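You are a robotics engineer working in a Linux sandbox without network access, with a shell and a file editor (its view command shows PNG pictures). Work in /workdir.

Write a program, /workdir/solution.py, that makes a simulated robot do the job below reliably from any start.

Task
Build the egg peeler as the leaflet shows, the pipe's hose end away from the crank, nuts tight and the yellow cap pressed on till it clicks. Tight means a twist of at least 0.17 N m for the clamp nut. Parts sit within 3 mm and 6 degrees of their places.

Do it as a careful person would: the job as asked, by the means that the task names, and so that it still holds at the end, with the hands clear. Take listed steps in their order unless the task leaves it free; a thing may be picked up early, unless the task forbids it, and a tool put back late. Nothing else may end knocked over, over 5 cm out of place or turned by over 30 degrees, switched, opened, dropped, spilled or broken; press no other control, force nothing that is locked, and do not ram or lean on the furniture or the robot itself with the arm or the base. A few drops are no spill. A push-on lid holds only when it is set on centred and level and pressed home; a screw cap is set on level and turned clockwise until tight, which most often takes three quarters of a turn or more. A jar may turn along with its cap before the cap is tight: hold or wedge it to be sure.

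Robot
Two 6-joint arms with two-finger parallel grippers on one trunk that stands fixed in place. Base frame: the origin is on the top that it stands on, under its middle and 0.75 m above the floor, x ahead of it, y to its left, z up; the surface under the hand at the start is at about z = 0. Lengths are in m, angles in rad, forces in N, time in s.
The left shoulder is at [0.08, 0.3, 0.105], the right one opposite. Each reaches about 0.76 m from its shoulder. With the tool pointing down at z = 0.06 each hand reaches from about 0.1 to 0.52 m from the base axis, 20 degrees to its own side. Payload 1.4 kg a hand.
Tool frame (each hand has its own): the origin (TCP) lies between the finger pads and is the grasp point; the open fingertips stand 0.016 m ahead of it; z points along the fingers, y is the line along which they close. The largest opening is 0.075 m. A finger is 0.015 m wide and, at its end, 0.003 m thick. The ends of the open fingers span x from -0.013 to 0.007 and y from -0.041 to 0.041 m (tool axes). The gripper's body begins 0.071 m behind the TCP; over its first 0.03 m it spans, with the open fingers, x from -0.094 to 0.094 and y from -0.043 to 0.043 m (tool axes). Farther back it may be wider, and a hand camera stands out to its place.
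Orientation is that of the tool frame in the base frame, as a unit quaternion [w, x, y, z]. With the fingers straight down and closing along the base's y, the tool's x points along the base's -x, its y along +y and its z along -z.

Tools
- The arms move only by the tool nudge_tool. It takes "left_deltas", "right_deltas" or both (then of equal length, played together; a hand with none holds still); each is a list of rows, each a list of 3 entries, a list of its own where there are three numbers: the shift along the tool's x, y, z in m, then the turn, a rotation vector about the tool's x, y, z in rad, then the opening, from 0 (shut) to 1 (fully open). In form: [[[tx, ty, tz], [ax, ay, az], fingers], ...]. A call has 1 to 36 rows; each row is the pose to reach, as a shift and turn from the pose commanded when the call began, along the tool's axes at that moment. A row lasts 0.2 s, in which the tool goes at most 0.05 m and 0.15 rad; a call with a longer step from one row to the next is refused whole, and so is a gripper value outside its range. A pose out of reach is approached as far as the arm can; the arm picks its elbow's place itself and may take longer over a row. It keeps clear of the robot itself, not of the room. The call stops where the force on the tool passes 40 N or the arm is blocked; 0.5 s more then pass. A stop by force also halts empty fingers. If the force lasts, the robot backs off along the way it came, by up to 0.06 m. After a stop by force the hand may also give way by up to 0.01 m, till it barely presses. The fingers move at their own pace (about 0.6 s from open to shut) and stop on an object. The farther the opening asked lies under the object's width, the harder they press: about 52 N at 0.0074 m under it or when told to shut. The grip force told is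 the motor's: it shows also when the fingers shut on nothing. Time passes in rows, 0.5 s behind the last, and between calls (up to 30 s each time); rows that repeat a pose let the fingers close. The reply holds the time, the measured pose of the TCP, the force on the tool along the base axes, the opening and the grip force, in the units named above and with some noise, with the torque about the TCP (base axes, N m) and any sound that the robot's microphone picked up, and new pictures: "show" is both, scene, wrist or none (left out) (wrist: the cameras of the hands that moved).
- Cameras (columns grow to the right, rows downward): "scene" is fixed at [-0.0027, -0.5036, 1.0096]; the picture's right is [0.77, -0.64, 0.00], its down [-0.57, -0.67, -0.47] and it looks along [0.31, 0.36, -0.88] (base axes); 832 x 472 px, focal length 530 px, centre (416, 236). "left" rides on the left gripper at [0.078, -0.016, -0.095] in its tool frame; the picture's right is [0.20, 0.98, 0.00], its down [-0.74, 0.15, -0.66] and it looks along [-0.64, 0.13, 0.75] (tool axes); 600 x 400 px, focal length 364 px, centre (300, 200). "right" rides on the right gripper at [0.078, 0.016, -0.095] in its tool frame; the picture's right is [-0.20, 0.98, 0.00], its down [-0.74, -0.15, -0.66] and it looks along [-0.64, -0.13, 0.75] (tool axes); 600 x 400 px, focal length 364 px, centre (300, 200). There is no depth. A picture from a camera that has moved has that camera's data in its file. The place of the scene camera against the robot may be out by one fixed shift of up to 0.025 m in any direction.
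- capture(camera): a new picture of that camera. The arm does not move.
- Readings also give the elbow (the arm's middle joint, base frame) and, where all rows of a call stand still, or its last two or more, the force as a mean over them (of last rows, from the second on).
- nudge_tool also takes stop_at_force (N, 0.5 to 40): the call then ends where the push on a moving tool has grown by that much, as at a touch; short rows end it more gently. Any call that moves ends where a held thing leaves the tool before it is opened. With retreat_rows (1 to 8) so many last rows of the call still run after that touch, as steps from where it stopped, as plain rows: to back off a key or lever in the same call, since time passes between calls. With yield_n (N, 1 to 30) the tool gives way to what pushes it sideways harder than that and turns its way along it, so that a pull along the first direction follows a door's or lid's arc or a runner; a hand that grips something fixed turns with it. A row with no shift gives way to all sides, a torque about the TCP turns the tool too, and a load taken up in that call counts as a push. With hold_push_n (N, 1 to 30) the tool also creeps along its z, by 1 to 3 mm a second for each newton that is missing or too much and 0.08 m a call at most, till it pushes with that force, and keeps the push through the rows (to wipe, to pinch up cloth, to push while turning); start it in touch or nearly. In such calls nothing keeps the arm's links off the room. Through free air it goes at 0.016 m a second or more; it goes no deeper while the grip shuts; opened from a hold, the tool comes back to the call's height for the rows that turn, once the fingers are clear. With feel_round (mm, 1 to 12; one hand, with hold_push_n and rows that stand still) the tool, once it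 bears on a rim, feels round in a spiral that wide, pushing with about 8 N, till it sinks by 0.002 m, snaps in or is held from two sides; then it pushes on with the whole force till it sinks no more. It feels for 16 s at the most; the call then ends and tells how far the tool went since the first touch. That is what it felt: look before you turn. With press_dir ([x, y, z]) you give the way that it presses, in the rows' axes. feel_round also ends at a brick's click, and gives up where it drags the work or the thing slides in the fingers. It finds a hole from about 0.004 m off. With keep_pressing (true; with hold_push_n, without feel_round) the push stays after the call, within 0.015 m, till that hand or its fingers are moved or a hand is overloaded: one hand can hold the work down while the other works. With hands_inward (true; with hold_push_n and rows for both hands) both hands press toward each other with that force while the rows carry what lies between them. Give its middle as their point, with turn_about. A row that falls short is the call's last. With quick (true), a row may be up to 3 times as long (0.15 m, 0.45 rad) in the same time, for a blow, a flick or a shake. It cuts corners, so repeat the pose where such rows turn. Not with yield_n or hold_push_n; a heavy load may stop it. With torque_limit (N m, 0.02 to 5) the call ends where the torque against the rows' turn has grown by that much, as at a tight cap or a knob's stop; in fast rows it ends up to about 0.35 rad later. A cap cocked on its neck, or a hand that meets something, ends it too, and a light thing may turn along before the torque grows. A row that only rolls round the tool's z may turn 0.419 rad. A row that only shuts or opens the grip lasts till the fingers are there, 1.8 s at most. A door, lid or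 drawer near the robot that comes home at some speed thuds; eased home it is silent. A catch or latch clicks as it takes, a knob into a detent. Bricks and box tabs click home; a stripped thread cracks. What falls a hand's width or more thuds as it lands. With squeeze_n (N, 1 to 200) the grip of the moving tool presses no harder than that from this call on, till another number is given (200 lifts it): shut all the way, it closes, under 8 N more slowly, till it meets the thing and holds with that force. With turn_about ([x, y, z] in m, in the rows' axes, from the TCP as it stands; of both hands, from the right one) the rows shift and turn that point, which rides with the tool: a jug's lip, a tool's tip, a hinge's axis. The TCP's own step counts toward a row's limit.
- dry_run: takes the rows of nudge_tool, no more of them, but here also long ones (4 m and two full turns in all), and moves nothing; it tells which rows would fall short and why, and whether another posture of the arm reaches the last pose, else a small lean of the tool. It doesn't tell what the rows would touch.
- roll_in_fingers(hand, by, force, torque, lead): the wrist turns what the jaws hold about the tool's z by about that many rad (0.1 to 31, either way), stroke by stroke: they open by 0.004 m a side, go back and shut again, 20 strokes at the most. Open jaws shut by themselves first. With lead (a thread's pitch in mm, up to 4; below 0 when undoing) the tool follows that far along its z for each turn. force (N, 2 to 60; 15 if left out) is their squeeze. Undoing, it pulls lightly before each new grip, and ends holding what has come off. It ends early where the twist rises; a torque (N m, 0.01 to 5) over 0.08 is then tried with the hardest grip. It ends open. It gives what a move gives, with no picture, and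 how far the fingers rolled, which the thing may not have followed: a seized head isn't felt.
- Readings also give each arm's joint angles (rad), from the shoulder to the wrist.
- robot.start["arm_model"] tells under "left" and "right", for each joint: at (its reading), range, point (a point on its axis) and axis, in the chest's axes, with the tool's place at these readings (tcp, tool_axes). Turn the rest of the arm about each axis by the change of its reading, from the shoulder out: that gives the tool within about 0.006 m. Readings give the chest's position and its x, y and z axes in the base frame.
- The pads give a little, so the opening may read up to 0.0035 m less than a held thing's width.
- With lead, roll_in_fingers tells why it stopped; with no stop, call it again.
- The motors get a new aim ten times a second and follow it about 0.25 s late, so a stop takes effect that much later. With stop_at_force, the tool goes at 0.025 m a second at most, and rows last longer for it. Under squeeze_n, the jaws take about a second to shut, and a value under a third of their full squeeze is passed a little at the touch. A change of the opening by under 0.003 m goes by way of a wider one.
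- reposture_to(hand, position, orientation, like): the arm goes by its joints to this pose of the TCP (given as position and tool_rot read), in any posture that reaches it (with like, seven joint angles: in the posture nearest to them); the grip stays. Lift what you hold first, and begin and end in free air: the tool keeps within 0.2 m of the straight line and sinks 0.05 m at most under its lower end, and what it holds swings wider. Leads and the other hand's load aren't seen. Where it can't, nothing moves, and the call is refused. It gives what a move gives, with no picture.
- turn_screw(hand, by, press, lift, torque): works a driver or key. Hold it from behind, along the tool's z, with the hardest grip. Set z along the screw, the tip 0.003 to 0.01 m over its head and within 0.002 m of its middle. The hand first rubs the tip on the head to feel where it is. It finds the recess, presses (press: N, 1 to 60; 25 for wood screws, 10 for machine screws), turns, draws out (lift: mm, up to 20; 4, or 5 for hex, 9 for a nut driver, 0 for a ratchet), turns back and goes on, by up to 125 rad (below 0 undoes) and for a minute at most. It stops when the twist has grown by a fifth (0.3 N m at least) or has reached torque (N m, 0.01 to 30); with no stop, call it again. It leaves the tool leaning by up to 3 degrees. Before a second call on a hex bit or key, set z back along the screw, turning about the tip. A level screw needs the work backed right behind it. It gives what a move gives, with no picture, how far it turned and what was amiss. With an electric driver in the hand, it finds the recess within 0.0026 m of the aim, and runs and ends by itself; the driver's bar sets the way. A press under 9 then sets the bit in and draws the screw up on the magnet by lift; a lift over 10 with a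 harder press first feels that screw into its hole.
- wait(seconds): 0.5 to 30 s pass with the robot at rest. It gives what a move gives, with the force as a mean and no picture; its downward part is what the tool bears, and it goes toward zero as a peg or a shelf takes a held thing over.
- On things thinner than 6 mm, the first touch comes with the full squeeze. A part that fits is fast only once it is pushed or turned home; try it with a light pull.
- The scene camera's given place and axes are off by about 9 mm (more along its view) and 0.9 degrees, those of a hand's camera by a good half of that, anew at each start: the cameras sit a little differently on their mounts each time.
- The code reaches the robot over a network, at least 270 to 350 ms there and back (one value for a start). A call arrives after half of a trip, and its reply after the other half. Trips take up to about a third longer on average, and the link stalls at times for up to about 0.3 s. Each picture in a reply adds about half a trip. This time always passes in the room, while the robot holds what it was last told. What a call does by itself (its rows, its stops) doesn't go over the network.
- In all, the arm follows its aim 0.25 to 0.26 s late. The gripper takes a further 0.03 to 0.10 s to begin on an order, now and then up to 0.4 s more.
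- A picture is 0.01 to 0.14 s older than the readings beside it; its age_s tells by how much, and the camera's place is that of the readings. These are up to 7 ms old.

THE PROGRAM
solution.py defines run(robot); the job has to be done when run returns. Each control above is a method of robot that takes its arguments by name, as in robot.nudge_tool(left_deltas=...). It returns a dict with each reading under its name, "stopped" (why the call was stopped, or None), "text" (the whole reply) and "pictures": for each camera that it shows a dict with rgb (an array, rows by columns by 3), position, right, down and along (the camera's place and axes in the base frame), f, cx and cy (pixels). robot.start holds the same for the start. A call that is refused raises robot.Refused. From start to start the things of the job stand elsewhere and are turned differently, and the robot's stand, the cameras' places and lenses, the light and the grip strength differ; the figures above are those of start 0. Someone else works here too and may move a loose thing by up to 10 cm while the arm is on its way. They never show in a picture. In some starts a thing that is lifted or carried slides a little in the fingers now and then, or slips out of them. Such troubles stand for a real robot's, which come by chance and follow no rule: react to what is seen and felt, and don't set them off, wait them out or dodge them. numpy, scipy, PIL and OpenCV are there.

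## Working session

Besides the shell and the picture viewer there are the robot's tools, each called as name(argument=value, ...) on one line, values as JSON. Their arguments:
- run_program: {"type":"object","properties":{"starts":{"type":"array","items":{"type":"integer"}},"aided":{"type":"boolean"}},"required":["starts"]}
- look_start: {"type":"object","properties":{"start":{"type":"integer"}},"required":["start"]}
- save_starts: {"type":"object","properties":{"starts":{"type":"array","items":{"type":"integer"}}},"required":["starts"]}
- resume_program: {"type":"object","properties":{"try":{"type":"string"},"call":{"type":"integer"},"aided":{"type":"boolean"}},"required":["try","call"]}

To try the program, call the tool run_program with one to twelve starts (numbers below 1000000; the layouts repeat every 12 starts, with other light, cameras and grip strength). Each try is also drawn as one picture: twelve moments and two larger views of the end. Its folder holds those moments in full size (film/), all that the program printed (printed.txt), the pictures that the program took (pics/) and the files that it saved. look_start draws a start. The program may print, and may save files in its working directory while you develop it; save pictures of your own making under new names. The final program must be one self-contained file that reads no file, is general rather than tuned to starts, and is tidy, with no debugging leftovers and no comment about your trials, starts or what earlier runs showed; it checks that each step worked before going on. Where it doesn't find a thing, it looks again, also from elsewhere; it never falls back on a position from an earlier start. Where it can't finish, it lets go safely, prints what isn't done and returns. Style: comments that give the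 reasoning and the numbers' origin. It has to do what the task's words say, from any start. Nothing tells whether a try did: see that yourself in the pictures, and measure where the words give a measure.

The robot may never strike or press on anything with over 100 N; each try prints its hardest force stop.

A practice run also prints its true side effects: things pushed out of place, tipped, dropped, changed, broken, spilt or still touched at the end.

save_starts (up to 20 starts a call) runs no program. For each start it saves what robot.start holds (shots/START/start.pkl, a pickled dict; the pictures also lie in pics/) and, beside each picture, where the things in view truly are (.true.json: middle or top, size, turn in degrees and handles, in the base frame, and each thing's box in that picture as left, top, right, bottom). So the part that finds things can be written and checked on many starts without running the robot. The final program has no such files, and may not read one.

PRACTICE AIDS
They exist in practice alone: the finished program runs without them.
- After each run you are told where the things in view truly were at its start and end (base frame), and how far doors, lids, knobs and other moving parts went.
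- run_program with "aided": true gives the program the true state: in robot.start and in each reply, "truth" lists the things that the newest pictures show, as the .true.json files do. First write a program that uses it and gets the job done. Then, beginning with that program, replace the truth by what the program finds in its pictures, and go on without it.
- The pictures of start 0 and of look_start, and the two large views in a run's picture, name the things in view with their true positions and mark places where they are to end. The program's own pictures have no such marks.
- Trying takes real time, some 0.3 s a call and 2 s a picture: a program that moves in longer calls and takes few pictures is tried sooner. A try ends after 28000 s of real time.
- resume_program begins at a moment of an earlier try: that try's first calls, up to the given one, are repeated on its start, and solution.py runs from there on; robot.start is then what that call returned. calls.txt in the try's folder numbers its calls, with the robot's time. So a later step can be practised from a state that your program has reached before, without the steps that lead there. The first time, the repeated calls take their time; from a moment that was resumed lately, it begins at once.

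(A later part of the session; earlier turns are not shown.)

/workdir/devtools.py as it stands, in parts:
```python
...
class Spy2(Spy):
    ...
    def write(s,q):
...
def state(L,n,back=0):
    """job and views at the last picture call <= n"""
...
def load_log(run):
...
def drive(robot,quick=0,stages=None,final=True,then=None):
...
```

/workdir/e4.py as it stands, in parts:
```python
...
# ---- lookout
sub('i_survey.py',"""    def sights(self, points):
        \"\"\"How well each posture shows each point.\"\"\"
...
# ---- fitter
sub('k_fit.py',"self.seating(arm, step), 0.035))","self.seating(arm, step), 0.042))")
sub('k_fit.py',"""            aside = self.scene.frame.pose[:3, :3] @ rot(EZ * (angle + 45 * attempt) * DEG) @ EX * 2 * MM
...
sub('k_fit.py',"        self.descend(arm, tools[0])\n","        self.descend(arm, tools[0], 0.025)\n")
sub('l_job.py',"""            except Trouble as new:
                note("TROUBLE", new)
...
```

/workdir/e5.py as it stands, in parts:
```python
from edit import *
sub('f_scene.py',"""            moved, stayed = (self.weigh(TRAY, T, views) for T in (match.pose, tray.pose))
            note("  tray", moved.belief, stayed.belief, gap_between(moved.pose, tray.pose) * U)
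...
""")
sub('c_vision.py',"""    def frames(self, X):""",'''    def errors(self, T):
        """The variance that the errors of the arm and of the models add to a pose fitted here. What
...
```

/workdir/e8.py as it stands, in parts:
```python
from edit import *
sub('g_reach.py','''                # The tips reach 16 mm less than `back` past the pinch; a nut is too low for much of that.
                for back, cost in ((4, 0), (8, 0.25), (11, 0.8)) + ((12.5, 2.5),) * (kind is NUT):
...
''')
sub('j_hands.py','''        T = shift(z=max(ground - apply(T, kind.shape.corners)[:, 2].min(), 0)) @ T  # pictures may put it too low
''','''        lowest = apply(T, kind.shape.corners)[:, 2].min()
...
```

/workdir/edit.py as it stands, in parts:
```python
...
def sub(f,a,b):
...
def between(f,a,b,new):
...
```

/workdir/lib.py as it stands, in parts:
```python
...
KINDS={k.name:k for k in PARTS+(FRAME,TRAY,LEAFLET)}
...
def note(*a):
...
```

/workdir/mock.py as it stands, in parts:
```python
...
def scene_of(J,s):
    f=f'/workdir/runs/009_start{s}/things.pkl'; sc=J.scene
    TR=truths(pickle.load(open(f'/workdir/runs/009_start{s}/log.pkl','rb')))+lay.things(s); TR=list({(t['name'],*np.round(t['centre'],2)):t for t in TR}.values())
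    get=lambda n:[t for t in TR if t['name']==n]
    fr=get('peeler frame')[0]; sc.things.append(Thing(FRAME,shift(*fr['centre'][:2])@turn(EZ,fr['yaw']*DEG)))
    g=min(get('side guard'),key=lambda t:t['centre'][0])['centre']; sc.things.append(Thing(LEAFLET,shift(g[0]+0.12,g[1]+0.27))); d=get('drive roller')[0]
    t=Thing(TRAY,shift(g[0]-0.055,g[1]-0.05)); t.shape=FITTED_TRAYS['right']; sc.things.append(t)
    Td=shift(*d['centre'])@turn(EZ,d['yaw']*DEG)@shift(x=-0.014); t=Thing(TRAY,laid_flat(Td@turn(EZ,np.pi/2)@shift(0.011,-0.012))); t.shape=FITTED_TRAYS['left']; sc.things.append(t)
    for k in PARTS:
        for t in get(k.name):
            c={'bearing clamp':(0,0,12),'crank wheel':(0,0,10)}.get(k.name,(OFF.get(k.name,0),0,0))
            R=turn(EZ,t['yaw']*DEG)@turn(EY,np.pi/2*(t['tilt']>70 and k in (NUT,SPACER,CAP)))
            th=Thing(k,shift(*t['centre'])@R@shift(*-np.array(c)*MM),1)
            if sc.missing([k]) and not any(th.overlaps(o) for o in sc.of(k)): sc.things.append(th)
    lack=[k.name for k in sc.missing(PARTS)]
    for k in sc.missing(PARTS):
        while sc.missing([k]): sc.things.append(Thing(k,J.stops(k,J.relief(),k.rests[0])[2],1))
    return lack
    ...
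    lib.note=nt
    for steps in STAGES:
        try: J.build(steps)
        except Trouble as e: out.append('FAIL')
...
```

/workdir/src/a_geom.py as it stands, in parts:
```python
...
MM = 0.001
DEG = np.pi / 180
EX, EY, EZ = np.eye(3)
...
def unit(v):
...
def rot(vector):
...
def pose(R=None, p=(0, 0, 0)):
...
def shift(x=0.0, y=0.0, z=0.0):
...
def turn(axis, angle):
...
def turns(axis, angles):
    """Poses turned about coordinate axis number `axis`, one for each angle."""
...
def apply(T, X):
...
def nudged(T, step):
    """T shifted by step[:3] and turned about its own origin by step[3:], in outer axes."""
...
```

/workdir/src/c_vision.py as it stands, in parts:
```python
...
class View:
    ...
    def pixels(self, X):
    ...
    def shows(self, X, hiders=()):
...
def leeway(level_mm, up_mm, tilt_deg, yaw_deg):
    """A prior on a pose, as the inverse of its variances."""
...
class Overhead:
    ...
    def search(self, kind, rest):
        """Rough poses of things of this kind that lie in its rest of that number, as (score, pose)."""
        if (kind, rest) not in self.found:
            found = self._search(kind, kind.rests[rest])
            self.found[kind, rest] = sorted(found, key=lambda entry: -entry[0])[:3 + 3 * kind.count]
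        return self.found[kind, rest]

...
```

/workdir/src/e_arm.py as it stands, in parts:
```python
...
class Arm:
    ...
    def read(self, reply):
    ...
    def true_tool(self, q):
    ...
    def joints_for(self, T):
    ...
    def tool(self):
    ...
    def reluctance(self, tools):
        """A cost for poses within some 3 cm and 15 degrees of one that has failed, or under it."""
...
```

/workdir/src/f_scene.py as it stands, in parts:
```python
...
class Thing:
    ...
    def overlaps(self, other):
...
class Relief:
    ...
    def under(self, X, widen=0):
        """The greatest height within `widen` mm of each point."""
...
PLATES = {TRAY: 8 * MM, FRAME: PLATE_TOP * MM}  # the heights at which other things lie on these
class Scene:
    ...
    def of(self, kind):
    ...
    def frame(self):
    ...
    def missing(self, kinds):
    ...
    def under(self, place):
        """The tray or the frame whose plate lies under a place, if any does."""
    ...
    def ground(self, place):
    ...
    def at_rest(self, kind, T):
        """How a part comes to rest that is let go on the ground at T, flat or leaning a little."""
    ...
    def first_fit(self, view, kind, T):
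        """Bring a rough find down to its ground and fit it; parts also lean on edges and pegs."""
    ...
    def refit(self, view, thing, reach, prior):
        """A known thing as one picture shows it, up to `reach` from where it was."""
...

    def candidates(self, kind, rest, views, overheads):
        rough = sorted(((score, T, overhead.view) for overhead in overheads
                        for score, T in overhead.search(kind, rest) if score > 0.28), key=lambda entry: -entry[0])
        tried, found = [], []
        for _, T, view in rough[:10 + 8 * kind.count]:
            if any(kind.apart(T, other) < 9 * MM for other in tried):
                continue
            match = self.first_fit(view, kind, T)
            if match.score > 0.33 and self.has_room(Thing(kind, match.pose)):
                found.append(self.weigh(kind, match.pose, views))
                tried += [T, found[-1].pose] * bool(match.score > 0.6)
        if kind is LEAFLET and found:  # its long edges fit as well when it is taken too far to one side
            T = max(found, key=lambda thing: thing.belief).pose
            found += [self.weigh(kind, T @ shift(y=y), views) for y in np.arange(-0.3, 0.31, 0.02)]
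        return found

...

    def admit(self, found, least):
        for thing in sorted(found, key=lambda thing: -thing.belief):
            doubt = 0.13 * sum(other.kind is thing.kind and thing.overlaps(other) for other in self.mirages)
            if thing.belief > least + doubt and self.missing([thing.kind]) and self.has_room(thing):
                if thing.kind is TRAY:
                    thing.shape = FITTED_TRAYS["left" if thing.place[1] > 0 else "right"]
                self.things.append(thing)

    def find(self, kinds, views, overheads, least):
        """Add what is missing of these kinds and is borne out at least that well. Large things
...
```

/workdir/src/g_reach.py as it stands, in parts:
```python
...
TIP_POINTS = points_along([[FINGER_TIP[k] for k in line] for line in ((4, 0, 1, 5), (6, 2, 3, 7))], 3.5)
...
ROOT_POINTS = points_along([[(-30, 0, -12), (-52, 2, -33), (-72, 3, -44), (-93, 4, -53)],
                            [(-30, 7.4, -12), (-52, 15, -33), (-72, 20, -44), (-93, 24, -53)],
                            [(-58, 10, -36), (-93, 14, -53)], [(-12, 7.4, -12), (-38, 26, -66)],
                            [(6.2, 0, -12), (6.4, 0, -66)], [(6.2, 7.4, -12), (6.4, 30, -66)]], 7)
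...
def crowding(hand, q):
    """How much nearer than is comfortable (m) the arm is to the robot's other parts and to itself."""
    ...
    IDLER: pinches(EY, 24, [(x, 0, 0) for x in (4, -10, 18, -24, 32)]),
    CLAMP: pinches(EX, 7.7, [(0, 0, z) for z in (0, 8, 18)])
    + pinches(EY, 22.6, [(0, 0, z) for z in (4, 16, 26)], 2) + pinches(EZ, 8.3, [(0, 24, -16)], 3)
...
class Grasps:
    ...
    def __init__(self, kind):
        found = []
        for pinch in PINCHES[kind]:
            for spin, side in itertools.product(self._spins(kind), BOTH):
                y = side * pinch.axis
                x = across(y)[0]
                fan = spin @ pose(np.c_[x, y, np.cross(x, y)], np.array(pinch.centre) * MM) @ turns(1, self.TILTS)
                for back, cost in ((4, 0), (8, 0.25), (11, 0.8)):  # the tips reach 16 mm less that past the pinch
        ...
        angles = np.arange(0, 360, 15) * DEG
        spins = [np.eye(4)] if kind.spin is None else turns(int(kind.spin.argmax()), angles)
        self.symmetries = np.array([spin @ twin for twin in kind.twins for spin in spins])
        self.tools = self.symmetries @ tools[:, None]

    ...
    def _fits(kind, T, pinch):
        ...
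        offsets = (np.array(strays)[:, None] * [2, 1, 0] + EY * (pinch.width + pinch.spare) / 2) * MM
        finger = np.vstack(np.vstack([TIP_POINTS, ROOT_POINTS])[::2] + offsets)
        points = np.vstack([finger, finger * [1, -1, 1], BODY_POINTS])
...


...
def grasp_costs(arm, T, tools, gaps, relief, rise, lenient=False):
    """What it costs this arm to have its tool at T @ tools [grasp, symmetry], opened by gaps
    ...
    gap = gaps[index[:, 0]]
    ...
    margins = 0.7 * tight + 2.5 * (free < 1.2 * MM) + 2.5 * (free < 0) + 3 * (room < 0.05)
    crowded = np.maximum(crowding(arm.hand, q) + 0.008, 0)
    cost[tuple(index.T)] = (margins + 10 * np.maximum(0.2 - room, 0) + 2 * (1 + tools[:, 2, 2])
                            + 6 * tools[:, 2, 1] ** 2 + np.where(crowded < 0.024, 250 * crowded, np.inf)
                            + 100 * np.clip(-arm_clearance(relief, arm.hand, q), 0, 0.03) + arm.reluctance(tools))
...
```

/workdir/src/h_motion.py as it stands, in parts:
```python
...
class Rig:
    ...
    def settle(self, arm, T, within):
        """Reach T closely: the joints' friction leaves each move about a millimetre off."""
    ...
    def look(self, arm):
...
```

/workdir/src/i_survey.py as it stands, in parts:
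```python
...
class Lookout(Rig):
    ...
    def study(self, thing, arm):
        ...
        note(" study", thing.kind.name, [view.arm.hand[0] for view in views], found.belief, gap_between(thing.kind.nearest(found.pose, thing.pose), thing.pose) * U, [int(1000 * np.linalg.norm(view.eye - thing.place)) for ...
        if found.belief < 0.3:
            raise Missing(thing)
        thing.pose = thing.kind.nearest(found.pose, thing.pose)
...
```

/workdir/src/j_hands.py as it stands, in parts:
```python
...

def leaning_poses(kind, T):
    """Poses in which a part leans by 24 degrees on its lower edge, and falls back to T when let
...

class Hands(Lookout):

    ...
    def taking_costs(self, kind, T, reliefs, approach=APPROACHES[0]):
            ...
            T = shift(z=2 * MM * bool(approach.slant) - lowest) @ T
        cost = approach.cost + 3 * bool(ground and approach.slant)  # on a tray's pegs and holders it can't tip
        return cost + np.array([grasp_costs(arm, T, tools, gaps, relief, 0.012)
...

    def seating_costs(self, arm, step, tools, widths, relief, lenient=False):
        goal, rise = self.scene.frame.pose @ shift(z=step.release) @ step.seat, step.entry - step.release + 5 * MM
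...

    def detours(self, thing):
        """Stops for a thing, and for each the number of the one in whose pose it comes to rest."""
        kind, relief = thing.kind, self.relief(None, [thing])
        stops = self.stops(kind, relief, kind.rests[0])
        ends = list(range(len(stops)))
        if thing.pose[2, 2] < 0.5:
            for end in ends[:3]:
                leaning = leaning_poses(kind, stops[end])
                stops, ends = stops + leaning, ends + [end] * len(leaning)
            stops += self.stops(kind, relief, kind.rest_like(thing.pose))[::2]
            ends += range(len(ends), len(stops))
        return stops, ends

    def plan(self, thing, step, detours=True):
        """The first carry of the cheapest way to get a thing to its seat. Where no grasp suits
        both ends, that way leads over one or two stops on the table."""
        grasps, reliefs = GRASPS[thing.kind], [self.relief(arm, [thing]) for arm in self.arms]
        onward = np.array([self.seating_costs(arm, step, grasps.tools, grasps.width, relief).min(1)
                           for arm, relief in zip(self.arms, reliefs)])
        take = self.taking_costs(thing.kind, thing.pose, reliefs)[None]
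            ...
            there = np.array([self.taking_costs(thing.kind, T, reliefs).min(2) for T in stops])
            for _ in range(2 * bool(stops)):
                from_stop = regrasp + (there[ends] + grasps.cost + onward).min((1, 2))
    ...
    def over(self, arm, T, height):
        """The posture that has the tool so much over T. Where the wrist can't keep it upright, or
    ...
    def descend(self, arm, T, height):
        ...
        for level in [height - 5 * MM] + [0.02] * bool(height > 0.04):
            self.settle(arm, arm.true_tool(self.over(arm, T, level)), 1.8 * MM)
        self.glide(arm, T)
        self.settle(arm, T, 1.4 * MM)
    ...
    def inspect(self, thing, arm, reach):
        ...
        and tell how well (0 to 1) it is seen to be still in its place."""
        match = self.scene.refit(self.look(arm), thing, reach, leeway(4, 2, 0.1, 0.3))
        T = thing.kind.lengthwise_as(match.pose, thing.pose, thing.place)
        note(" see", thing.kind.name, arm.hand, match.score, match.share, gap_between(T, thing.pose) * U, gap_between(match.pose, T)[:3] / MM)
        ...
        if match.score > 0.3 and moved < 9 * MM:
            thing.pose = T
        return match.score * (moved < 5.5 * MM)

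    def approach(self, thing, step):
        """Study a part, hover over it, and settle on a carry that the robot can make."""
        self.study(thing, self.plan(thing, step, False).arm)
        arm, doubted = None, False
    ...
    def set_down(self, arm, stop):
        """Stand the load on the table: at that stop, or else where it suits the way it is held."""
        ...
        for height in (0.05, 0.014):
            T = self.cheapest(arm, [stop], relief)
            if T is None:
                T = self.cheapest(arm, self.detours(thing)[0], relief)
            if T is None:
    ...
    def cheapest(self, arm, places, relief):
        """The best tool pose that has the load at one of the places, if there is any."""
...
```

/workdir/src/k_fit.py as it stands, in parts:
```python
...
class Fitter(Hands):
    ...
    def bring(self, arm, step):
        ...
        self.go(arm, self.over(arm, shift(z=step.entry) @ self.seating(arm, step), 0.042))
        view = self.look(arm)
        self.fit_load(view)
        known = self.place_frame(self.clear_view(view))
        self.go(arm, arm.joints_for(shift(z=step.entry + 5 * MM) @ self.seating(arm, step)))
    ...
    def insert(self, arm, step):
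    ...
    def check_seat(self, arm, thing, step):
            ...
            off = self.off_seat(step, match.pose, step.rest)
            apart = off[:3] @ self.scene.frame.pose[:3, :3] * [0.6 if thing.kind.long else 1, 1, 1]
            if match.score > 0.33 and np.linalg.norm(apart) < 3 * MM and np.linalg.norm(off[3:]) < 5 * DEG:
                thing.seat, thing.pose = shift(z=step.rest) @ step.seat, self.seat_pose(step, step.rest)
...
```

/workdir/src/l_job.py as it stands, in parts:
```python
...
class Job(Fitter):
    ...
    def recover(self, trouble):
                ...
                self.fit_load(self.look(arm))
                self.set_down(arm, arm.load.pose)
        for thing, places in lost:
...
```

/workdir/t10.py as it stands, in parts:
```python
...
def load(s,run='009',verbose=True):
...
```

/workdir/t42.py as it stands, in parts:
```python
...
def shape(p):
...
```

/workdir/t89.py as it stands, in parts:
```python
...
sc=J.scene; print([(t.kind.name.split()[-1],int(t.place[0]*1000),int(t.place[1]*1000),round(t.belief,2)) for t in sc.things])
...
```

```bash
cd /workdir && cp -r src src_old9 && cat > e9.py <<'E'
from edit import *
# 1 grasps
sub('g_reach.py',"np.vstack(np.vstack([TIP_POINTS, ROOT_POINTS])[::2] + offsets)","np.vstack(np.vstack([TIP_POINTS, ROOT_POINTS[::2]]) + offsets)")
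sub('g_reach.py',"[(0, 0, z) for z in (0, 8, 18)]","[(0, 0, z) for z in (4, 11, 19)]")
sub('g_reach.py',"""        self.symmetries = np.array([spin @ twin for twin in kind.twins for spin in spins])
""","""        twins = kind.twins[:1] if kind is NUT else kind.twins  # its thread only takes one way up
        self.symmetries = np.array([spin @ twin for twin in twins for spin in spins])
""")
sub('g_reach.py',"""    crowded = np.maximum(crowding(arm.hand, q) + 0.008, 0)
""","""    crowded = np.maximum(crowding(arm.hand, q) + 0.008, 0)
    margins += 2 * (crowding(arm.hand, arm.joints_for(shift(z=0.025) @ tools)) > -4 * MM)  # on the way down
""")
# 5 descent and slants
sub('j_hands.py',"""            self.settle(arm, arm.true_tool(self.over(arm, T, level)), 1.8 * MM)
""","""            above = arm.true_tool(self.over(arm, T, level))
            aside = abs((above[:3, 3] - T[:3, 3] - level * EZ) @ T[:3, 1])  # leaning back must not put a finger on the part
            self.settle(arm, above if aside < 3 * MM else shift(z=level) @ T, 1.8 * MM)
""")
between('j_hands.py',"        cost = approach.cost + 3 * bool(ground and approach.slant)","    def seating_costs",'''        cost = np.array([grasp_costs(arm, T, tools, gaps, relief, 0.012) for arm, relief in zip(self.arms, reliefs)])
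        if ground == PLATES[FRAME]:  # the closing fingers must not get hold of what it lies on
            cost = np.maximum(cost, [grasp_costs(arm, T, tools, grasps.width - 3 * MM, relief, 0.012)
                                     for arm, relief in zip(self.arms, reliefs)])
        cost[:, grasps.width * abs(np.sin(approach.slant)) > 11 * MM] = np.inf  # the upper finger would pass over it
        return cost + approach.cost + 3 * bool(ground and approach.slant)  # on pegs and holders it can't tip

''')
# 3 nuts and turning over
between('j_hands.py',"def leaning_poses","class Hands",'''def leaning(kind, T, axis, angle):
    """The pose in which a part that rests at T leans about a level axis on its lower edge."""
    tipped = nudged(T, np.r_[0, 0, 0, angle * unit(axis)])
    return shift(z=apply(T, kind.shape.corners)[:, 2].min() - apply(tipped, kind.shape.corners)[:, 2].min()) @ tipped


def wrong_face(view, T):
    """Whether a nut that is taken to lie at T clearly shows the other face than it then should. Its
    hole is countersunk on the underside, from a radius of 3.1 mm to 4.3. There, that face has
    an edge at least half as strong as the hole's, and the upper face at most a fifth."""
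    facing = T[:3, 2] @ unit(view.eye - T[:3, 3])
    centres = np.array([(x, y, 7 * np.sign(facing)) for x, y in itertools.product(np.linspace(-1, 1, 9), repeat=2)])
    circles = np.arange(2.7, 4.8, 0.2)[:, None, None] * turns(2, np.arange(0, 360, 10) * DEG)[:, :3, 0]
    uv = np.float32(view.pixels(apply(T, np.vstack(centres[:, None, None] + circles) * MM)))
    grey = cv2.remap(np.log(view.image.mean(2) + 8), uv[..., 0], uv[..., 1], cv2.INTER_CUBIC)
    grey = grey.reshape(len(centres), len(circles), -1)
    edges = np.median(np.abs(grey[:, 2:] - grey[:, :-2]), axis=2).max(0)
    note("  face", facing, edges[-3:].max() / edges[:3].max(), edges.max())
    return abs(facing) > 0.6 and edges.max() > 0.15 and (edges[-3:].max() > 0.36 * edges[:3].max()) == (facing > 0)


''')
between('j_hands.py',"    def detours(self, thing):","    def plan(",'''    def detours(self, thing):
        """Stops for a thing, and for each the number of the one in whose pose it comes to rest. The
        hand's body meets the table before it has tilted a part by 90 degrees, so a part is also let go
        leaning, by 24 degrees from upright or 18 from its side (a nut on its side tips over at 31)."""
        kind, relief = thing.kind, self.relief(None, [thing])
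        stops = self.stops(kind, relief, kind.rests[0])
        leanings = []
        if thing.pose[2, 2] < 0.5:
            leanings += [(end, leaning(kind, stops[end], rot(EZ * angle * DEG) @ EX, 24 * DEG))
                         for end in range(min(len(stops), 3)) for angle in range(0, 360, 45)]
            rest = self.scene.at_rest(kind, thing.pose)
            stops += self.stops(kind, relief, shift(*-rest[:2, 3], -self.scene.ground(rest[:2, 3])) @ rest)[::2]
        if thing.pose[2, 2] < -0.5 and abs(kind.rests[-1][2, 2]) < 0.5:  # it is turned over by way of its side
            for T, twin in zip(self.stops(kind, relief, kind.rests[-1]), itertools.cycle(kind.twins)):
                stops.append(T @ twin)
                leanings.append((len(stops) - 1, leaning(kind, T @ twin, np.cross(EZ, stops[-1][:3, 2]), 18 * DEG)))
        return stops + [T for _, T in leanings], [*range(len(stops)), *(end for end, _ in leanings)]

''')
sub('j_hands.py',"for _ in range(2 * bool(stops)):","for _ in range(3 * bool(stops)):")
sub('j_hands.py',"that way leads over one or two stops on the table","that way leads over up to three stops on the table")
sub('j_hands.py',"""        match = self.scene.refit(self.look(arm), thing, reach, leeway(4, 2, 0.1, 0.3))
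""","""        view = self.look(arm)
        match = self.scene.refit(view, thing, reach, leeway(4, 2, 0.1, 0.3))
""")
sub('j_hands.py',"""            thing.pose = T
        return match.score * (moved < 5.5 * MM)
""","""            thing.pose = T
            if thing.kind is NUT and match.score > 0.5 and wrong_face(view, T):
                thing.pose = T @ turn(EX, np.pi)
                return 0.0
        return match.score * (moved < 5.5 * MM)
""")
sub('j_hands.py',"""            T = self.cheapest(arm, [stop], relief)
            if T is None:
""","""            T = None if stop is None else self.cheapest(arm, [stop], relief)
            if T is None or arm.reluctance(T[None]) > 4:
""")
sub('l_job.py',"self.set_down(arm, arm.load.pose)","self.set_down(arm, None if self.scene.under(arm.load.place) is self.scene.frame else arm.load.pose)")
# 2 seat check
sub('k_fit.py',"""            apart = off[:3] @ self.scene.frame.pose[:3, :3] * [0.6 if thing.kind.long else 1, 1, 1]
""","""            if thing.kind is NUT and match.score > 0.5 and off[2] < -3 * MM:  # it has slid past the thread
                match = match._replace(pose=match.pose @ turn(EX, np.pi))
                continue
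            apart = off[:3] @ self.scene.frame.pose[:3, :3] * [0.6 if thing.kind.long else 1, 1, 0.7 * (off[2] > 0)]
""")
sub('k_fit.py',"""        Lengthwise, its neighbours keep a long part within those 3 mm or else 10 mm off.\"\"\"""","""        Lengthwise, its neighbours keep a long part within those 3 mm or else 10 mm off. Heights are
        what one picture tells worst, and no part but a nut that is upside down can lie too low.\"\"\"""")
# 4 candidates and study
between('f_scene.py',"        tried, found = [], []","            match = self.first_fit(view, kind, T)",'''        rough = ((T, view) for _, T, view in rough if self.is_unexplained(view, kind, T))
        tried, found = [], []
        for T, view in itertools.islice(rough, 10 + 8 * kind.count):
            if any(kind.apart(T, other) < 9 * MM for other in tried):
                continue
''')
sub('f_scene.py',"    def candidates(self",'''    def is_unexplained(self, view, kind, T):
        """Whether a picture shows other than known things where it has a rough find."""
        hiders = self.hiders(view, T, kind.radius, self.of(TRAY))
        return view.shows(apply(T, kind.shape.body), hiders).mean() > 0.35

    def candidates(self''')
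sub('c_vision.py',"[:3 + 3 * kind.count]","[:4 + 5 * kind.count]")
sub('i_survey.py',"""        if found.belief < 0.3:
""","""        # Round, shiny parts show the least; and what is found a second time is taken more on trust.
        if found.belief < max((0.4 if thing.kind.spin is EX else 0.5) - 0.1 * self.scene.doubts(thing), 0.3):
""")
sub('f_scene.py',"""            doubt = 0.13 * sum(other.kind is thing.kind and thing.overlaps(other) for other in self.mirages)
            if thing.belief > least + doubt and""","""            if thing.belief > least + 0.13 * self.doubts(thing) and""")
sub('f_scene.py',"    def admit(self",'''    def doubts(self, thing):
        return sum(other.kind is thing.kind and thing.overlaps(other) for other in self.mirages)

    def admit(self''')
E
python e9.py && grep -n "def apply" -A4 src/a_geom.py; grep -n "def unit" -A3 src/a_geom.py;  grep -n "def turns" -A10 src/a_geom.py; cat lib.py | head -30
```

```text
63:def apply(T, X):
64-    return np.asarray(X) @ T[:3, :3].T + T[:3, 3]
65-
66-
67-def nudged(T, step):
21:def unit(v):
22-    return v / np.linalg.norm(v, axis=-1, keepdims=True)
23-
24-
49:def turns(axis, angles):
50-    """Poses turned about coordinate axis number `axis`, one for each angle."""
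51-    angles = np.asarray(angles, float)
52-    T = np.zeros(angles.shape + (4, 4)) + np.eye(4)
53-    i, j = (axis + 1) % 3, (axis + 2) % 3
54-    T[..., i, i] = T[..., j, j] = np.cos(angles)
55-    T[..., j, i], T[..., i, j] = np.sin(angles), -np.sin(angles)
56-    return T
57-
58-
59-def inv(T):
import os; os.environ.setdefault('OPENBLAS_NUM_THREADS','1')
import glob,pickle,time,sys
_src=''.join(open(f).read() for f in sorted(glob.glob('/workdir/src/*.py')))
open('/tmp/all_%d.py'%os.getuid(),'w').write(_src)
exec(compile(_src,'/tmp/all_%d.py'%os.getuid(),'exec'))
np.set_printoptions(precision=2,suppress=True,linewidth=170)
U=np.array([1000]*3+[1/DEG]*3)
def draw(v,items,s=1,gam=0.8,hiders=()):
    im=np.clip(255*(np.maximum(v.image[:,:,::-1],0)/255.)**gam,0,255).astype(np.uint8); im=cv2.resize(im,None,fx=s,fy=s,interpolation=cv2.INTER_CUBIC)
    for sh,T in items:
        E,_=v.edges_of(sh,T,hiders,3000)
        for u in (v.pixels(apply(T,E[:,:3]))+0.5)*s-0.5: cv2.circle(im,tuple(int(x) for x in np.round(u*16)),9,(255,0,255),-1,cv2.LINE_AA,4)
    return im
def truths(L):
    out={}
    for r in L:
        for t in r.get('truth',[]): out[(t['name'],tuple(np.round(t['centre'],2)))]=t
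    return list(out.values())
KINDS={k.name:k for k in PARTS+(FRAME,TRAY,LEAFLET)}
def load_job(robot,s):
    J=Job(robot); C=pickle.load(open(f'/workdir/runs/009_start{s}/cal2.pkl','rb')); L0=pickle.load(open(f'/workdir/shots/{s}/start.pkl','rb'))
    for arm in J.arms:
        arm.first_joints=Arm(arm.hand,L0).joints; arm.measured_mount=C[arm.hand][0]; arm.set_errors(C[arm.hand][1])
    for n,T in pickle.load(open(f'/workdir/runs/009_start{s}/things.pkl','rb')):
        th=Thing(KINDS[n],T if KINDS[n] in PARTS else laid_flat(T),1)
        if n=='tray': th.shape=FITTED_TRAYS['left' if T[1,3]>0 else 'right']
        J.scene.things.append(th)
    return J
class Fake:
    def __init__(s,n): s.start=pickle.load(open(f'/workdir/shots/{n}/start.pkl','rb'))
```

```bash
cd /workdir && python - <<'E'
s=open('mock.py').read()
s=s.replace("    lack=[k.name for k in sc.missing(PARTS)]\n","""    for name in os.environ.get('FLIP','').split(','):
        for th in (sc.of(KINDS[name]) if name else []): th.pose=th.pose@turn(EX,np.pi)
    lack=[k.name for k in sc.missing(PARTS)]
""")
s=s.replace("    for steps in STAGES:\n","    for steps in STAGES[:int(os.environ.get('UPTO',99))]:\n")
open('mock.py','w').write(s)
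E
(FLIP="clamp nut,shell pan" UPTO=6 timeout 550 python mock.py q 0 3 5 > o1.txt 2>&1 &) ; python t89.py 032_start3 "bearing clamp" 114 -465 26 | tail -12; cat > t94.py <<'E'
from devtools import *
L=load_log('032_start3')
for n in (798,806,809,812,819,822,829,832,659,699):
    J,V=state(L,n); v=V[0]; arm=v.arm
    T=v.tool@arm.hold if arm.load else J.scene.refit(v,min(J.scene.of(NUT),key=lambda t:np.linalg.norm(t.place-v.tool[:3,3])),0.004,leeway(4,2,0.1,0.3)).pose
    print(n,wrong_face(v,T))
E
python t94.py; sleep 200; cat o1.txt
```

```text
1   3 r 0.52 [ 276. -108.   20.] ff 0.73 False w 0.62 [ 277. -107.   22.]
2 * 26 r 0.51 [ 116. -464.   20.] ff 0.63 True w 0.60 [ 116. -466.   22.]
3   19 l 0.50 [ 96. 414.  20.] ff 0.25 True w 0.19 [ 96. 413.  21.]
4 * 26 r 0.49 [ 110. -462.   20.] ff 0.52 True w 0.54 [ 114. -465.   21.]
5   19 r 0.49 [ 280. -106.   20.] ff 0.76 False w 0.31 [ 278. -108.   21.]
15 * 17 r 0.44 [ 116. -468.   20.] ff 0.82 True w 0.59 [ 116. -465.   22.]
32 * 26 r 0.40 [ 132. -470.   20.] ff 0.33 True w 0.28 [ 134. -474.   20.]
68 * 17 r 0.36 [ 134. -470.   20.] ff 0.17 True w 0.23 [ 133. -470.   20.]
75 * 26 r 0.36 [  92. -454.   20.] ff 0.42 True w 0.28 [  94. -455.   18.]
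153 * 17 r 0.31 [ 110. -464.   20.] ff 0.54 True w 0.44 [ 112. -464.   21.]
160 * 17 r 0.31 [ 110. -482.   20.] ff 0.45 True w 0.30 [ 114. -471.   22.]
226
  face -0.86 1.43 0.42
798 False
  face -0.96 1.39 0.75
806 False
  face -0.96 1.02 0.80
809 False
  face -0.96 1.02 0.80
812 False
  face 0.98 0.80 0.77
819 True
  face 0.83 0.55 0.40
822 True
  face 0.79 0.53 0.53
829 True
  face 0.68 0.79 0.40
832 True
  face 0.96 0.11 0.75
659 False
  face 0.90 0.10 0.91
699 False
/tmp/all_1000.py:2040: RuntimeWarning: invalid value encountered in scalar divide
  note("  face", facing, edges[-3:].max() / edges[:3].max(), edges.max())
== 0 lack ['spindle cap']
!no hand can take the shell pan !no shell pan is to be seen FAIL bloL0 bloL8 rolL0 rolL6 claR0 claR2 nutL6 tl135.0 nutR10> nutL11 tl105.0 nutR10> nutL9> nutL2 tr135.0 nutL10> nutR11 tr82.5 | t 1133 calls 497 cpu 110
```

```bash
cd /workdir && (timeout 400 python mock.py q 8 10 11 4 > o2.txt 2>&1 &) ; sleep 280; cat o1.txt o2.txt | grep -v "Warning\|note("
```

```text
== 0 lack ['spindle cap']
!no hand can take the shell pan !no shell pan is to be seen FAIL bloL0 bloL8 rolL0 rolL6 claR0 claR2 nutL6 tl135.0 nutR10> nutL11 tl105.0 nutR10> nutL9> nutL2 tr135.0 nutL10> nutR11 tr82.5 | t 1133 calls 497 cpu 110
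== 3 lack ['spindle cap']
!no hand can take the shell pan !no shell pan is to be seen FAIL bloR0 bloR1 rolL4 rolL5 claR0 nutR10> nutL9> nutR2 tr135.0 nutR9> nutR3 tr67.5 nutR10> nutL10> nutR2 tr135.0 nutR10> nutL10> nutR3 tr60.0 | t 1234 calls 556 cpu 128
== 5 lack ['spindle cap']
!no hand can take the shell pan !no shell pan is to be seen FAIL bloL0 bloL1 rolL0 rolL7 claR0 claR2 nutR9> nutR11> nutL2 tl135.0 nutR9> nutR11> nutL2 tl135.0 nutR9> nutR11> nutR2 tr135.0 nutR9> nutR11> nutR2 tr135.0 | t 1305 calls 581 cpu 129
== 8 lack ['spindle cap']
panL0 bloL1 bloL2 rolL0 rolL4 claL1 claR2 nutL2 tl135.0 nutL2 tl135.0 nutR3 tl135.0 nutR4 tl135.0 guaL1 guaR1 spaL0 wheR1 capL1 pipL2 | t 1309 calls 612 cpu 45
== 10 lack []
panL0 bloR0 bloL0 rolL0 rolL7 claL0 claR0 nutR2 tr135.0 nutR2 tr135.0 nutR2 tl135.0 nutR3 tl135.0 guaR0 spaR1 wheR1 capR4 pipL5 | t 1344 calls 617 cpu 41
== 11 lack ['spindle cap']
panL0 bloL0 bloL2 rolL0 rolL5 claL0 claL2 nutL2 tl105.0 nutL2 tr90.0 nutR3 tl135.0 nutR7> nutL2 tl120.0 guaR2 guaL4 spaL0 wheR1 capL1 pipL0 | t 1424 calls 645 cpu 46
== 4 lack ['clamp nut', 'spindle cap']
panL3 bloL1 bloL4> bloR0 rolL0 rolL5 claR0 claL2 nutR2 tr135.0 nutL2 tr135.0 nutL2 tl82.5 nutR3 tr67.5 guaR0 guaR1 spaR1 wheR5> wheL1 capL1 pipL1 | t 1467 calls 669 cpu 50
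```

```bash
cd /workdir && cat > solution.py <<'E'
import sys; sys.path.insert(0,'/workdir')
from devtools import *
def run(robot): drive(robot,quick=0)
E
```

```text
(no output)
```

run_program(starts=[15,20,22,23], aided=true)

```text
start 15: the program ran to its end; ended at 3194 s after 1111 calls; force stops 0; side effects: none; picture: runs/033_start15/film.png
truly, at the start (base frame, m): peeler frame middle [0.452, -0.1, 0.053], turned 94.0 degrees; shell pan middle [0.263, 0.173, 0.022], turned -17.0 degrees; bearing block middle [0.256, 0.049, 0.018], turned 167.0 degrees; bearing block middle [0.111, -0.133, 0.013], turned 66.0 degrees; drive roller middle [0.369, 0.208, 0.026], turned -90.0 degrees; idle roller middle [0.424, 0.219, 0.026], turned -90.0 degrees; spray pipe middle [0.481, 0.213, 0.028], turned -90.0 degrees; bearing clamp middle [0.277, -0.105, 0.032], turned 140.0 degrees; side guard middle [0.435, -0.37, 0.031], turned -90.0 degrees; side guard middle [0.49, -0.37, 0.031], turned -90.0 degrees; spacer middle [0.192, -0.421, 0.01], turned 78.0 degrees; crank wheel middle [0.321, -0.398, 0.028], turned -83.0 degrees; clamp nut middle [0.378, -0.606, 0.007], turned -161.0 degrees; clamp nut middle [0.343, -0.563, 0.011], turned 177.0 degrees; clamp nut middle [0.257, -0.584, 0.007], turned 70.0 degrees; clamp nut middle [0.301, -0.317, 0.015], turned -125.0 degrees
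truly, at the end (base frame, m): peeler frame middle [0.387, -0.362, 0.053], turned 65.0 degrees; shell pan middle [0.369, -0.399, 0.03], turned 65.0 degrees; bearing block middle [0.333, -0.475, 0.063], turned 65.0 degrees; bearing block middle [0.405, -0.321, 0.063], turned 65.0 degrees; drive roller middle [0.387, -0.389, 0.063], turned 65.0 degrees; idle roller middle [0.359, -0.389, 0.063], turned 65.0 degrees; spray pipe middle [0.481, 0.213, 0.028], turned -90.0 degrees; bearing clamp middle [0.405, -0.32, 0.108], turned 65.0 degrees; side guard middle [0.349, -0.586, 0.031], turned -111.0 degrees; bearing clamp middle [0.334, -0.475, 0.108], turned 65.0 degrees; side guard middle [0.401, -0.605, 0.031], turned -111.0 degrees; spacer middle [0.172, -0.422, 0.01], turned 61.0 degrees; crank wheel middle [0.239, -0.566, 0.028], turned -101.0 degrees; clamp nut middle [0.291, -0.455, 0.093], turned -163.0 degrees; clamp nut middle [0.26, -0.075, 0.011], turned -47.0 degrees; clamp nut middle [0.448, -0.341, 0.093], turned -82.0 degrees
/tmp/all_1000.py:2040: RuntimeWarning: invalid value encountered in scalar divide
  note("  face", facing, edges[-3:].max() / edges[:3].max(), edges.max())
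EXC Missing('the frame is not where it was') seek_frame:1970 < recover:2677 < build:2697 < build:2705 < drive:104 | raise Missing(frame)
done 10 calls 1094 t 3194.2 real 2919 | 105:the bearing block has moved | 460:the hand does not get where it should | 716:the clamp nut is not where it was | 749:the clamp nut is not where it was | 767:the clamp nut is not where it was | 796:the hand does not get where it should | 803:the clamp nut is not where it was | 886:the frame is not where it was | 901:the frame is not where it was | 916:the frame is not where it was | 929:the frame is not where it was | 944:the frame is not where it was | 958:the frame is not where it was | 972:the frame is not where it was | 985:the frame is not where it was | 999:the frame is not where it

start 20: the program ran to its end; ended at 2873 s after 1104 calls; force stops 0; side effects: none; picture: runs/033_start20/film.png
truly, at the start (base frame, m): peeler frame middle [0.321, 0.164, 0.053], turned -89.0 degrees; shell pan middle [0.154, 0.501, 0.019], turned 0.0 degrees; bearing block middle [0.175, 0.373, 0.018], turned 135.0 degrees; bearing block middle [0.469, 0.216, 0.013], turned 70.0 degrees; drive roller middle [0.35, 0.468, 0.026], turned -86.0 degrees; idle roller middle [0.404, 0.482, 0.026], turned -85.0 degrees; spray pipe middle [0.47, 0.577, 0.015], turned -72.0 degrees; bearing clamp middle [0.49, 0.066, 0.032], turned -22.0 degrees; side guard middle [0.419, -0.113, 0.031], turned -90.0 degrees; bearing clamp middle [0.226, -0.345, 0.032], turned -62.0 degrees; side guard middle [0.474, -0.113, 0.031], turned -90.0 degrees; spacer middle [0.202, 0.245, 0.013], turned 137.0 degrees; crank wheel middle [0.463, -0.323, 0.024], turned -66.0 degrees; clamp nut middle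 [0.162, -0.065, 0.007], turned -131.0 degrees; clamp nut middle [0.056, -0.166, 0.007], turned 80.0 degrees; clamp nut middle [0.235, -0.211, 0.015], turned -93.0 degrees
truly, at the end (base frame, m): peeler frame middle [0.321, 0.164, 0.053], turned -89.0 degrees; shell pan middle [0.32, 0.205, 0.03], turned -89.0 degrees; bearing block middle [0.319, 0.289, 0.063], turned 91.0 degrees; bearing block middle [0.323, 0.118, 0.063], turned 91.0 degrees; drive roller middle [0.308, 0.187, 0.063], turned -89.0 degrees; idle roller middle [0.334, 0.198, 0.063], turned -89.0 degrees; spray pipe middle [0.47, 0.577, 0.015], turned -72.0 degrees; bearing clamp middle [0.319, 0.289, 0.108], turned -89.0 degrees; bearing clamp middle [0.323, 0.12, 0.108], turned 91.0 degrees; side guard middle [0.473, -0.113, 0.031], turned -90.0 degrees; spacer middle [0.202, 0.245, 0.013], turned 137.0 degrees; crank wheel middle [0.463, -0.323, 0.024], turned -66.0 degrees; clamp nut middle [0.272, 0.288, 0.093], turned 162.0 degrees; clamp nut middle [0.366, 0.29, 0.093], turned -137.0 degrees; clamp nut middle [0.039, -0.19, 0.007], turned 42.0 degrees; clamp nut middle [0.369, 0.12, 0.093], turned 50.0 degrees
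EXC Awkward('no hand can take the clamp nut') approach:2211 < pick:2214 < advance:2640 < build:2699 < build:2705 | raise Awkward(thing)
done 10 calls 887 t 2872.8 real 2444 | 184:the frame is not where it was | 221:the frame is not where it was | 608:the clamp nut has slipped out | 631:a move was cut short: out of reach | 641:a move was cut short: out of reach | 663:the fingers missed the clamp nut | 671:no hand can take the clamp nut | 690:no hand can take the clamp nut | 703:no hand can take the clamp nut | 718:a move was cut short: out of reach | 724:a move was cut short: out of reach | 731:no hand can take the clamp nut | 748:no hand can take the clamp nut | 761:no hand can take the clamp nut | 775:no hand can take the clamp nut | 790:no hand can take the clamp

start 22: the program ran to its end; ended at 2275 s after 860 calls; force stops 0; side effects: none; picture: runs/033_start22/film.png
truly, at the start (base frame, m): peeler frame middle [0.307, -0.017, 0.053], turned -93.0 degrees; shell pan middle [0.234, 0.449, 0.021], turned -76.0 degrees; bearing block middle [0.319, 0.43, 0.021], turned -166.0 degrees; bearing block middle [0.438, -0.028, 0.013], turned 10.0 degrees; drive roller middle [0.369, 0.308, 0.026], turned -90.0 degrees; idle roller middle [0.424, 0.319, 0.026], turned -90.0 degrees; spray pipe middle [0.5, -0.025, 0.01], turned 86.0 degrees; bearing clamp middle [0.188, -0.063, 0.032], turned -7.0 degrees; side guard middle [0.435, -0.27, 0.031], turned -90.0 degrees; bearing clamp middle [0.291, -0.278, 0.04], turned 179.0 degrees; side guard middle [0.49, -0.27, 0.031], turned -90.0 degrees; spacer middle [0.128, -0.246, 0.013], turned -12.0 degrees; crank wheel middle [0.406, -0.467, 0.025], turned -12.0 degrees; clamp nut middle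 [0.189, -0.382, 0.007], turned 176.0 degrees; clamp nut middle [0.322, -0.437, 0.015], turned 176.0 degrees; clamp nut middle [0.118, -0.172, 0.007], turned 99.0 degrees
truly, at the end (base frame, m): peeler frame middle [0.307, -0.017, 0.053], turned -93.0 degrees; shell pan middle [0.308, 0.022, 0.03], turned 87.0 degrees; bearing block middle [0.313, 0.108, 0.063], turned 87.0 degrees; bearing block middle [0.303, -0.063, 0.063], turned -93.0 degrees; drive roller middle [0.294, 0.01, 0.063], turned -93.0 degrees; idle roller middle [0.321, 0.018, 0.063], turned -93.0 degrees; spray pipe middle [0.311, 0.038, 0.132], turned -94.0 degrees; bearing clamp middle [0.315, 0.107, 0.108], turned 86.0 degrees; side guard middle [0.274, 0.024, 0.081], turned 86.0 degrees; bearing clamp middle [0.304, -0.061, 0.108], turned -93.0 degrees; side guard middle [0.344, 0.021, 0.081], turned -94.0 degrees; crank wheel middle [0.287, -0.129, 0.094], turned -90.0 degrees; clamp nut middle [0.257, -0.059, 0.093], turned 78.0 degrees; clamp nut middle [0.351, -0.065, 0.093], turned -135.0 degrees; clamp nut middle [0.267, 0.11, 0.093], turned -120.0 degrees; clamp nut middle [0.361, 0.105, 0.093], turned -47.0 degrees
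done 17 calls 843 t 2275.2 real 2259 |

start 23: the program ran to its end; ended at 2649 s after 1008 calls; force stops 0; side effects: none; picture: runs/033_start23/film.png
truly, at the start (base frame, m): peeler frame middle [0.358, 0.14, 0.053], turned 172.0 degrees; shell pan middle [0.255, 0.45, 0.022], turned -90.0 degrees; bearing block middle [0.148, 0.413, 0.013], turned 5.0 degrees; bearing block middle [0.318, 0.348, 0.021], turned 0.0 degrees; drive roller middle [0.369, 0.408, 0.026], turned -90.0 degrees; idle roller middle [0.424, 0.419, 0.026], turned -90.0 degrees; spray pipe middle [0.481, 0.413, 0.028], turned -90.0 degrees; side guard middle [0.435, -0.17, 0.031], turned -90.0 degrees; bearing clamp middle [0.381, -0.007, 0.032], turned -78.0 degrees; side guard middle [0.49, -0.17, 0.031], turned -90.0 degrees; spacer middle [0.14, 0.101, 0.013], turned 121.0 degrees; crank wheel middle [0.409, -0.312, 0.028], turned 65.0 degrees; clamp nut middle [0.271, -0.263, 0.015], turned -158.0 degrees; clamp nut middle [0.27, -0.398, 0.007], turned 92.0 degrees; clamp nut middle [0.219, -0.057, 0.007], turned -70.0 degrees; clamp nut middle [0.229, 0.023, 0.007], turned -17.0 degrees
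truly, at the end (base frame, m): peeler frame middle [0.358, 0.141, 0.053], turned 172.0 degrees; shell pan middle [0.398, 0.136, 0.03], turned 172.0 degrees; bearing block middle [0.313, 0.147, 0.063], turned 172.0 degrees; bearing block middle [0.481, 0.124, 0.063], turned -8.0 degrees; drive roller middle [0.386, 0.15, 0.063], turned 172.0 degrees; idle roller middle [0.393, 0.124, 0.063], turned 172.0 degrees; spray pipe middle [0.412, 0.133, 0.132], turned 172.0 degrees; bearing clamp middle [0.482, 0.123, 0.108], turned 172.0 degrees; side guard middle [0.402, 0.17, 0.081], turned -8.0 degrees; bearing clamp middle [0.313, 0.146, 0.108], turned 172.0 degrees; side guard middle [0.393, 0.101, 0.081], turned 172.0 degrees; crank wheel middle [0.247, 0.169, 0.094], turned 179.0 degrees; clamp nut middle [0.475, 0.077, 0.093], turned 155.0 degrees; clamp nut middle [0.307, 0.1, 0.093], turned 92.0 degrees; clamp nut middle [0.32, 0.194, 0.093], turned 174.0 degrees; clamp nut middle [0.488, 0.17, 0.093], turned -137.0 degrees
done 17 calls 989 t 2649.3 real 2640 | 231:the hand does not get where it should | 269:the bearing clamp is not where it was | 895:the spindle cap is not where it was
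```

```bash
cd /workdir && python summ.py 033 b
```

```text
== 033_start15 survey 150s lack [] 
 102/339s block R0 !!105:the bearing block has moved 
 425/1170s nut R3 d0.2 ok0.72(0.1 0.6 0.1) Tr60 !!460:the hand does not get where it should Tr37 ok0.78(0.5 -0.2 0.1) tight6.92 
 601/1562s nut R2 d0.4 ok0.77(0.2 0.2 0.8) Tr67 ok0.72(-0.2 0.2 -0.1) tight6.50 !!716:the clamp nut is not where it was !!749:the clamp nut is not where it was !!767:the clamp nut is not where it was 
 787/2158s nut R7> !!796:the hand does not get where it should !!803:the clamp nut is not where it was 
 874/2444s nut L4 !!886:the frame is not where it was !!901:the frame is not where it was !!916:the frame is not where it was !!929:the frame is not where it was !!944:the frame is not where it was !!958:the frame is not where it was !!972:the frame is not where it was !!985:the frame is not where it was !!999:the frame is not where it was !!1012:the frame is not where it was !!1026:the frame is not where it was !!1039:the frame is not where it was !!1054:the frame is not where it was !!1068:the frame is not where it was putback 
 end 1068 3112
== 033_start20 survey 131s lack [] 
 169/447s roller L4 !!184:the frame is not where it was 
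 209/538s roller L4 !!221:the frame is not where it was 
 320/792s clamp R2 <332:load 0.64 27mm 0d> d-0.1 ok0.73(-0.3 0.2 1.0) 
 597/1618s nut R5 [605:the held thing left the tool; the commanded p] !!608:the clamp nut has slipped out 
 629/1714s nut R10 !!631:a move was cut short: out of reach 
 639/1744s nut R11 !!641:a move was cut short: out of reach 
 648/1765s nut R13 !!663:the fingers missed the clamp nut !!671:no hand can take the clamp nut !!690:no hand can take the clamp nut !!703:no hand can take the clamp nut !!718:a move was cut short: out of reach !!724:a move was cut short: out of reach !!731:no hand can take the clamp nut !!748:no hand can take the clamp nut !!761:no hand can take the clamp nut !!775:no hand can take the clamp nut !!790:no hand can take the clamp nut !!802:no hand can take the clamp nut !!816:no hand can take the clamp nut !!828:no hand can take the clamp nut !!842:no hand can take the clamp nut !!855:no hand can take the clamp nut !!867:no hand can take the clamp nut !!880:no hand can take the clamp nut 
 end 880 2827
== 033_start22 survey 177s lack [] 
 765/2094s cap R4 d0.7 [788:snap]  
 end 834 2235
== 033_start23 survey 184s lack [] 
 219/594s clamp L1 !!231:the hand does not get where it should 
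 240/642s clamp L0 d3.6 ok0.71(-0.2 -0.8 0.5) !!269:the bearing clamp is not where it was 
 282/770s clamp R13> <293:load 0.37 4mm 11d> <295:load 0.19 3mm 0d> 
 861/2319s wheel R1 d-3.7 ok0.75(-0.4 0.0 -1.5) ok0.73(-0.2 0.0 -2.1) !!895:the spindle cap is not where it was 
 920/2496s cap L2 d-0.5 [942:snap]  
 end 981 2620
```

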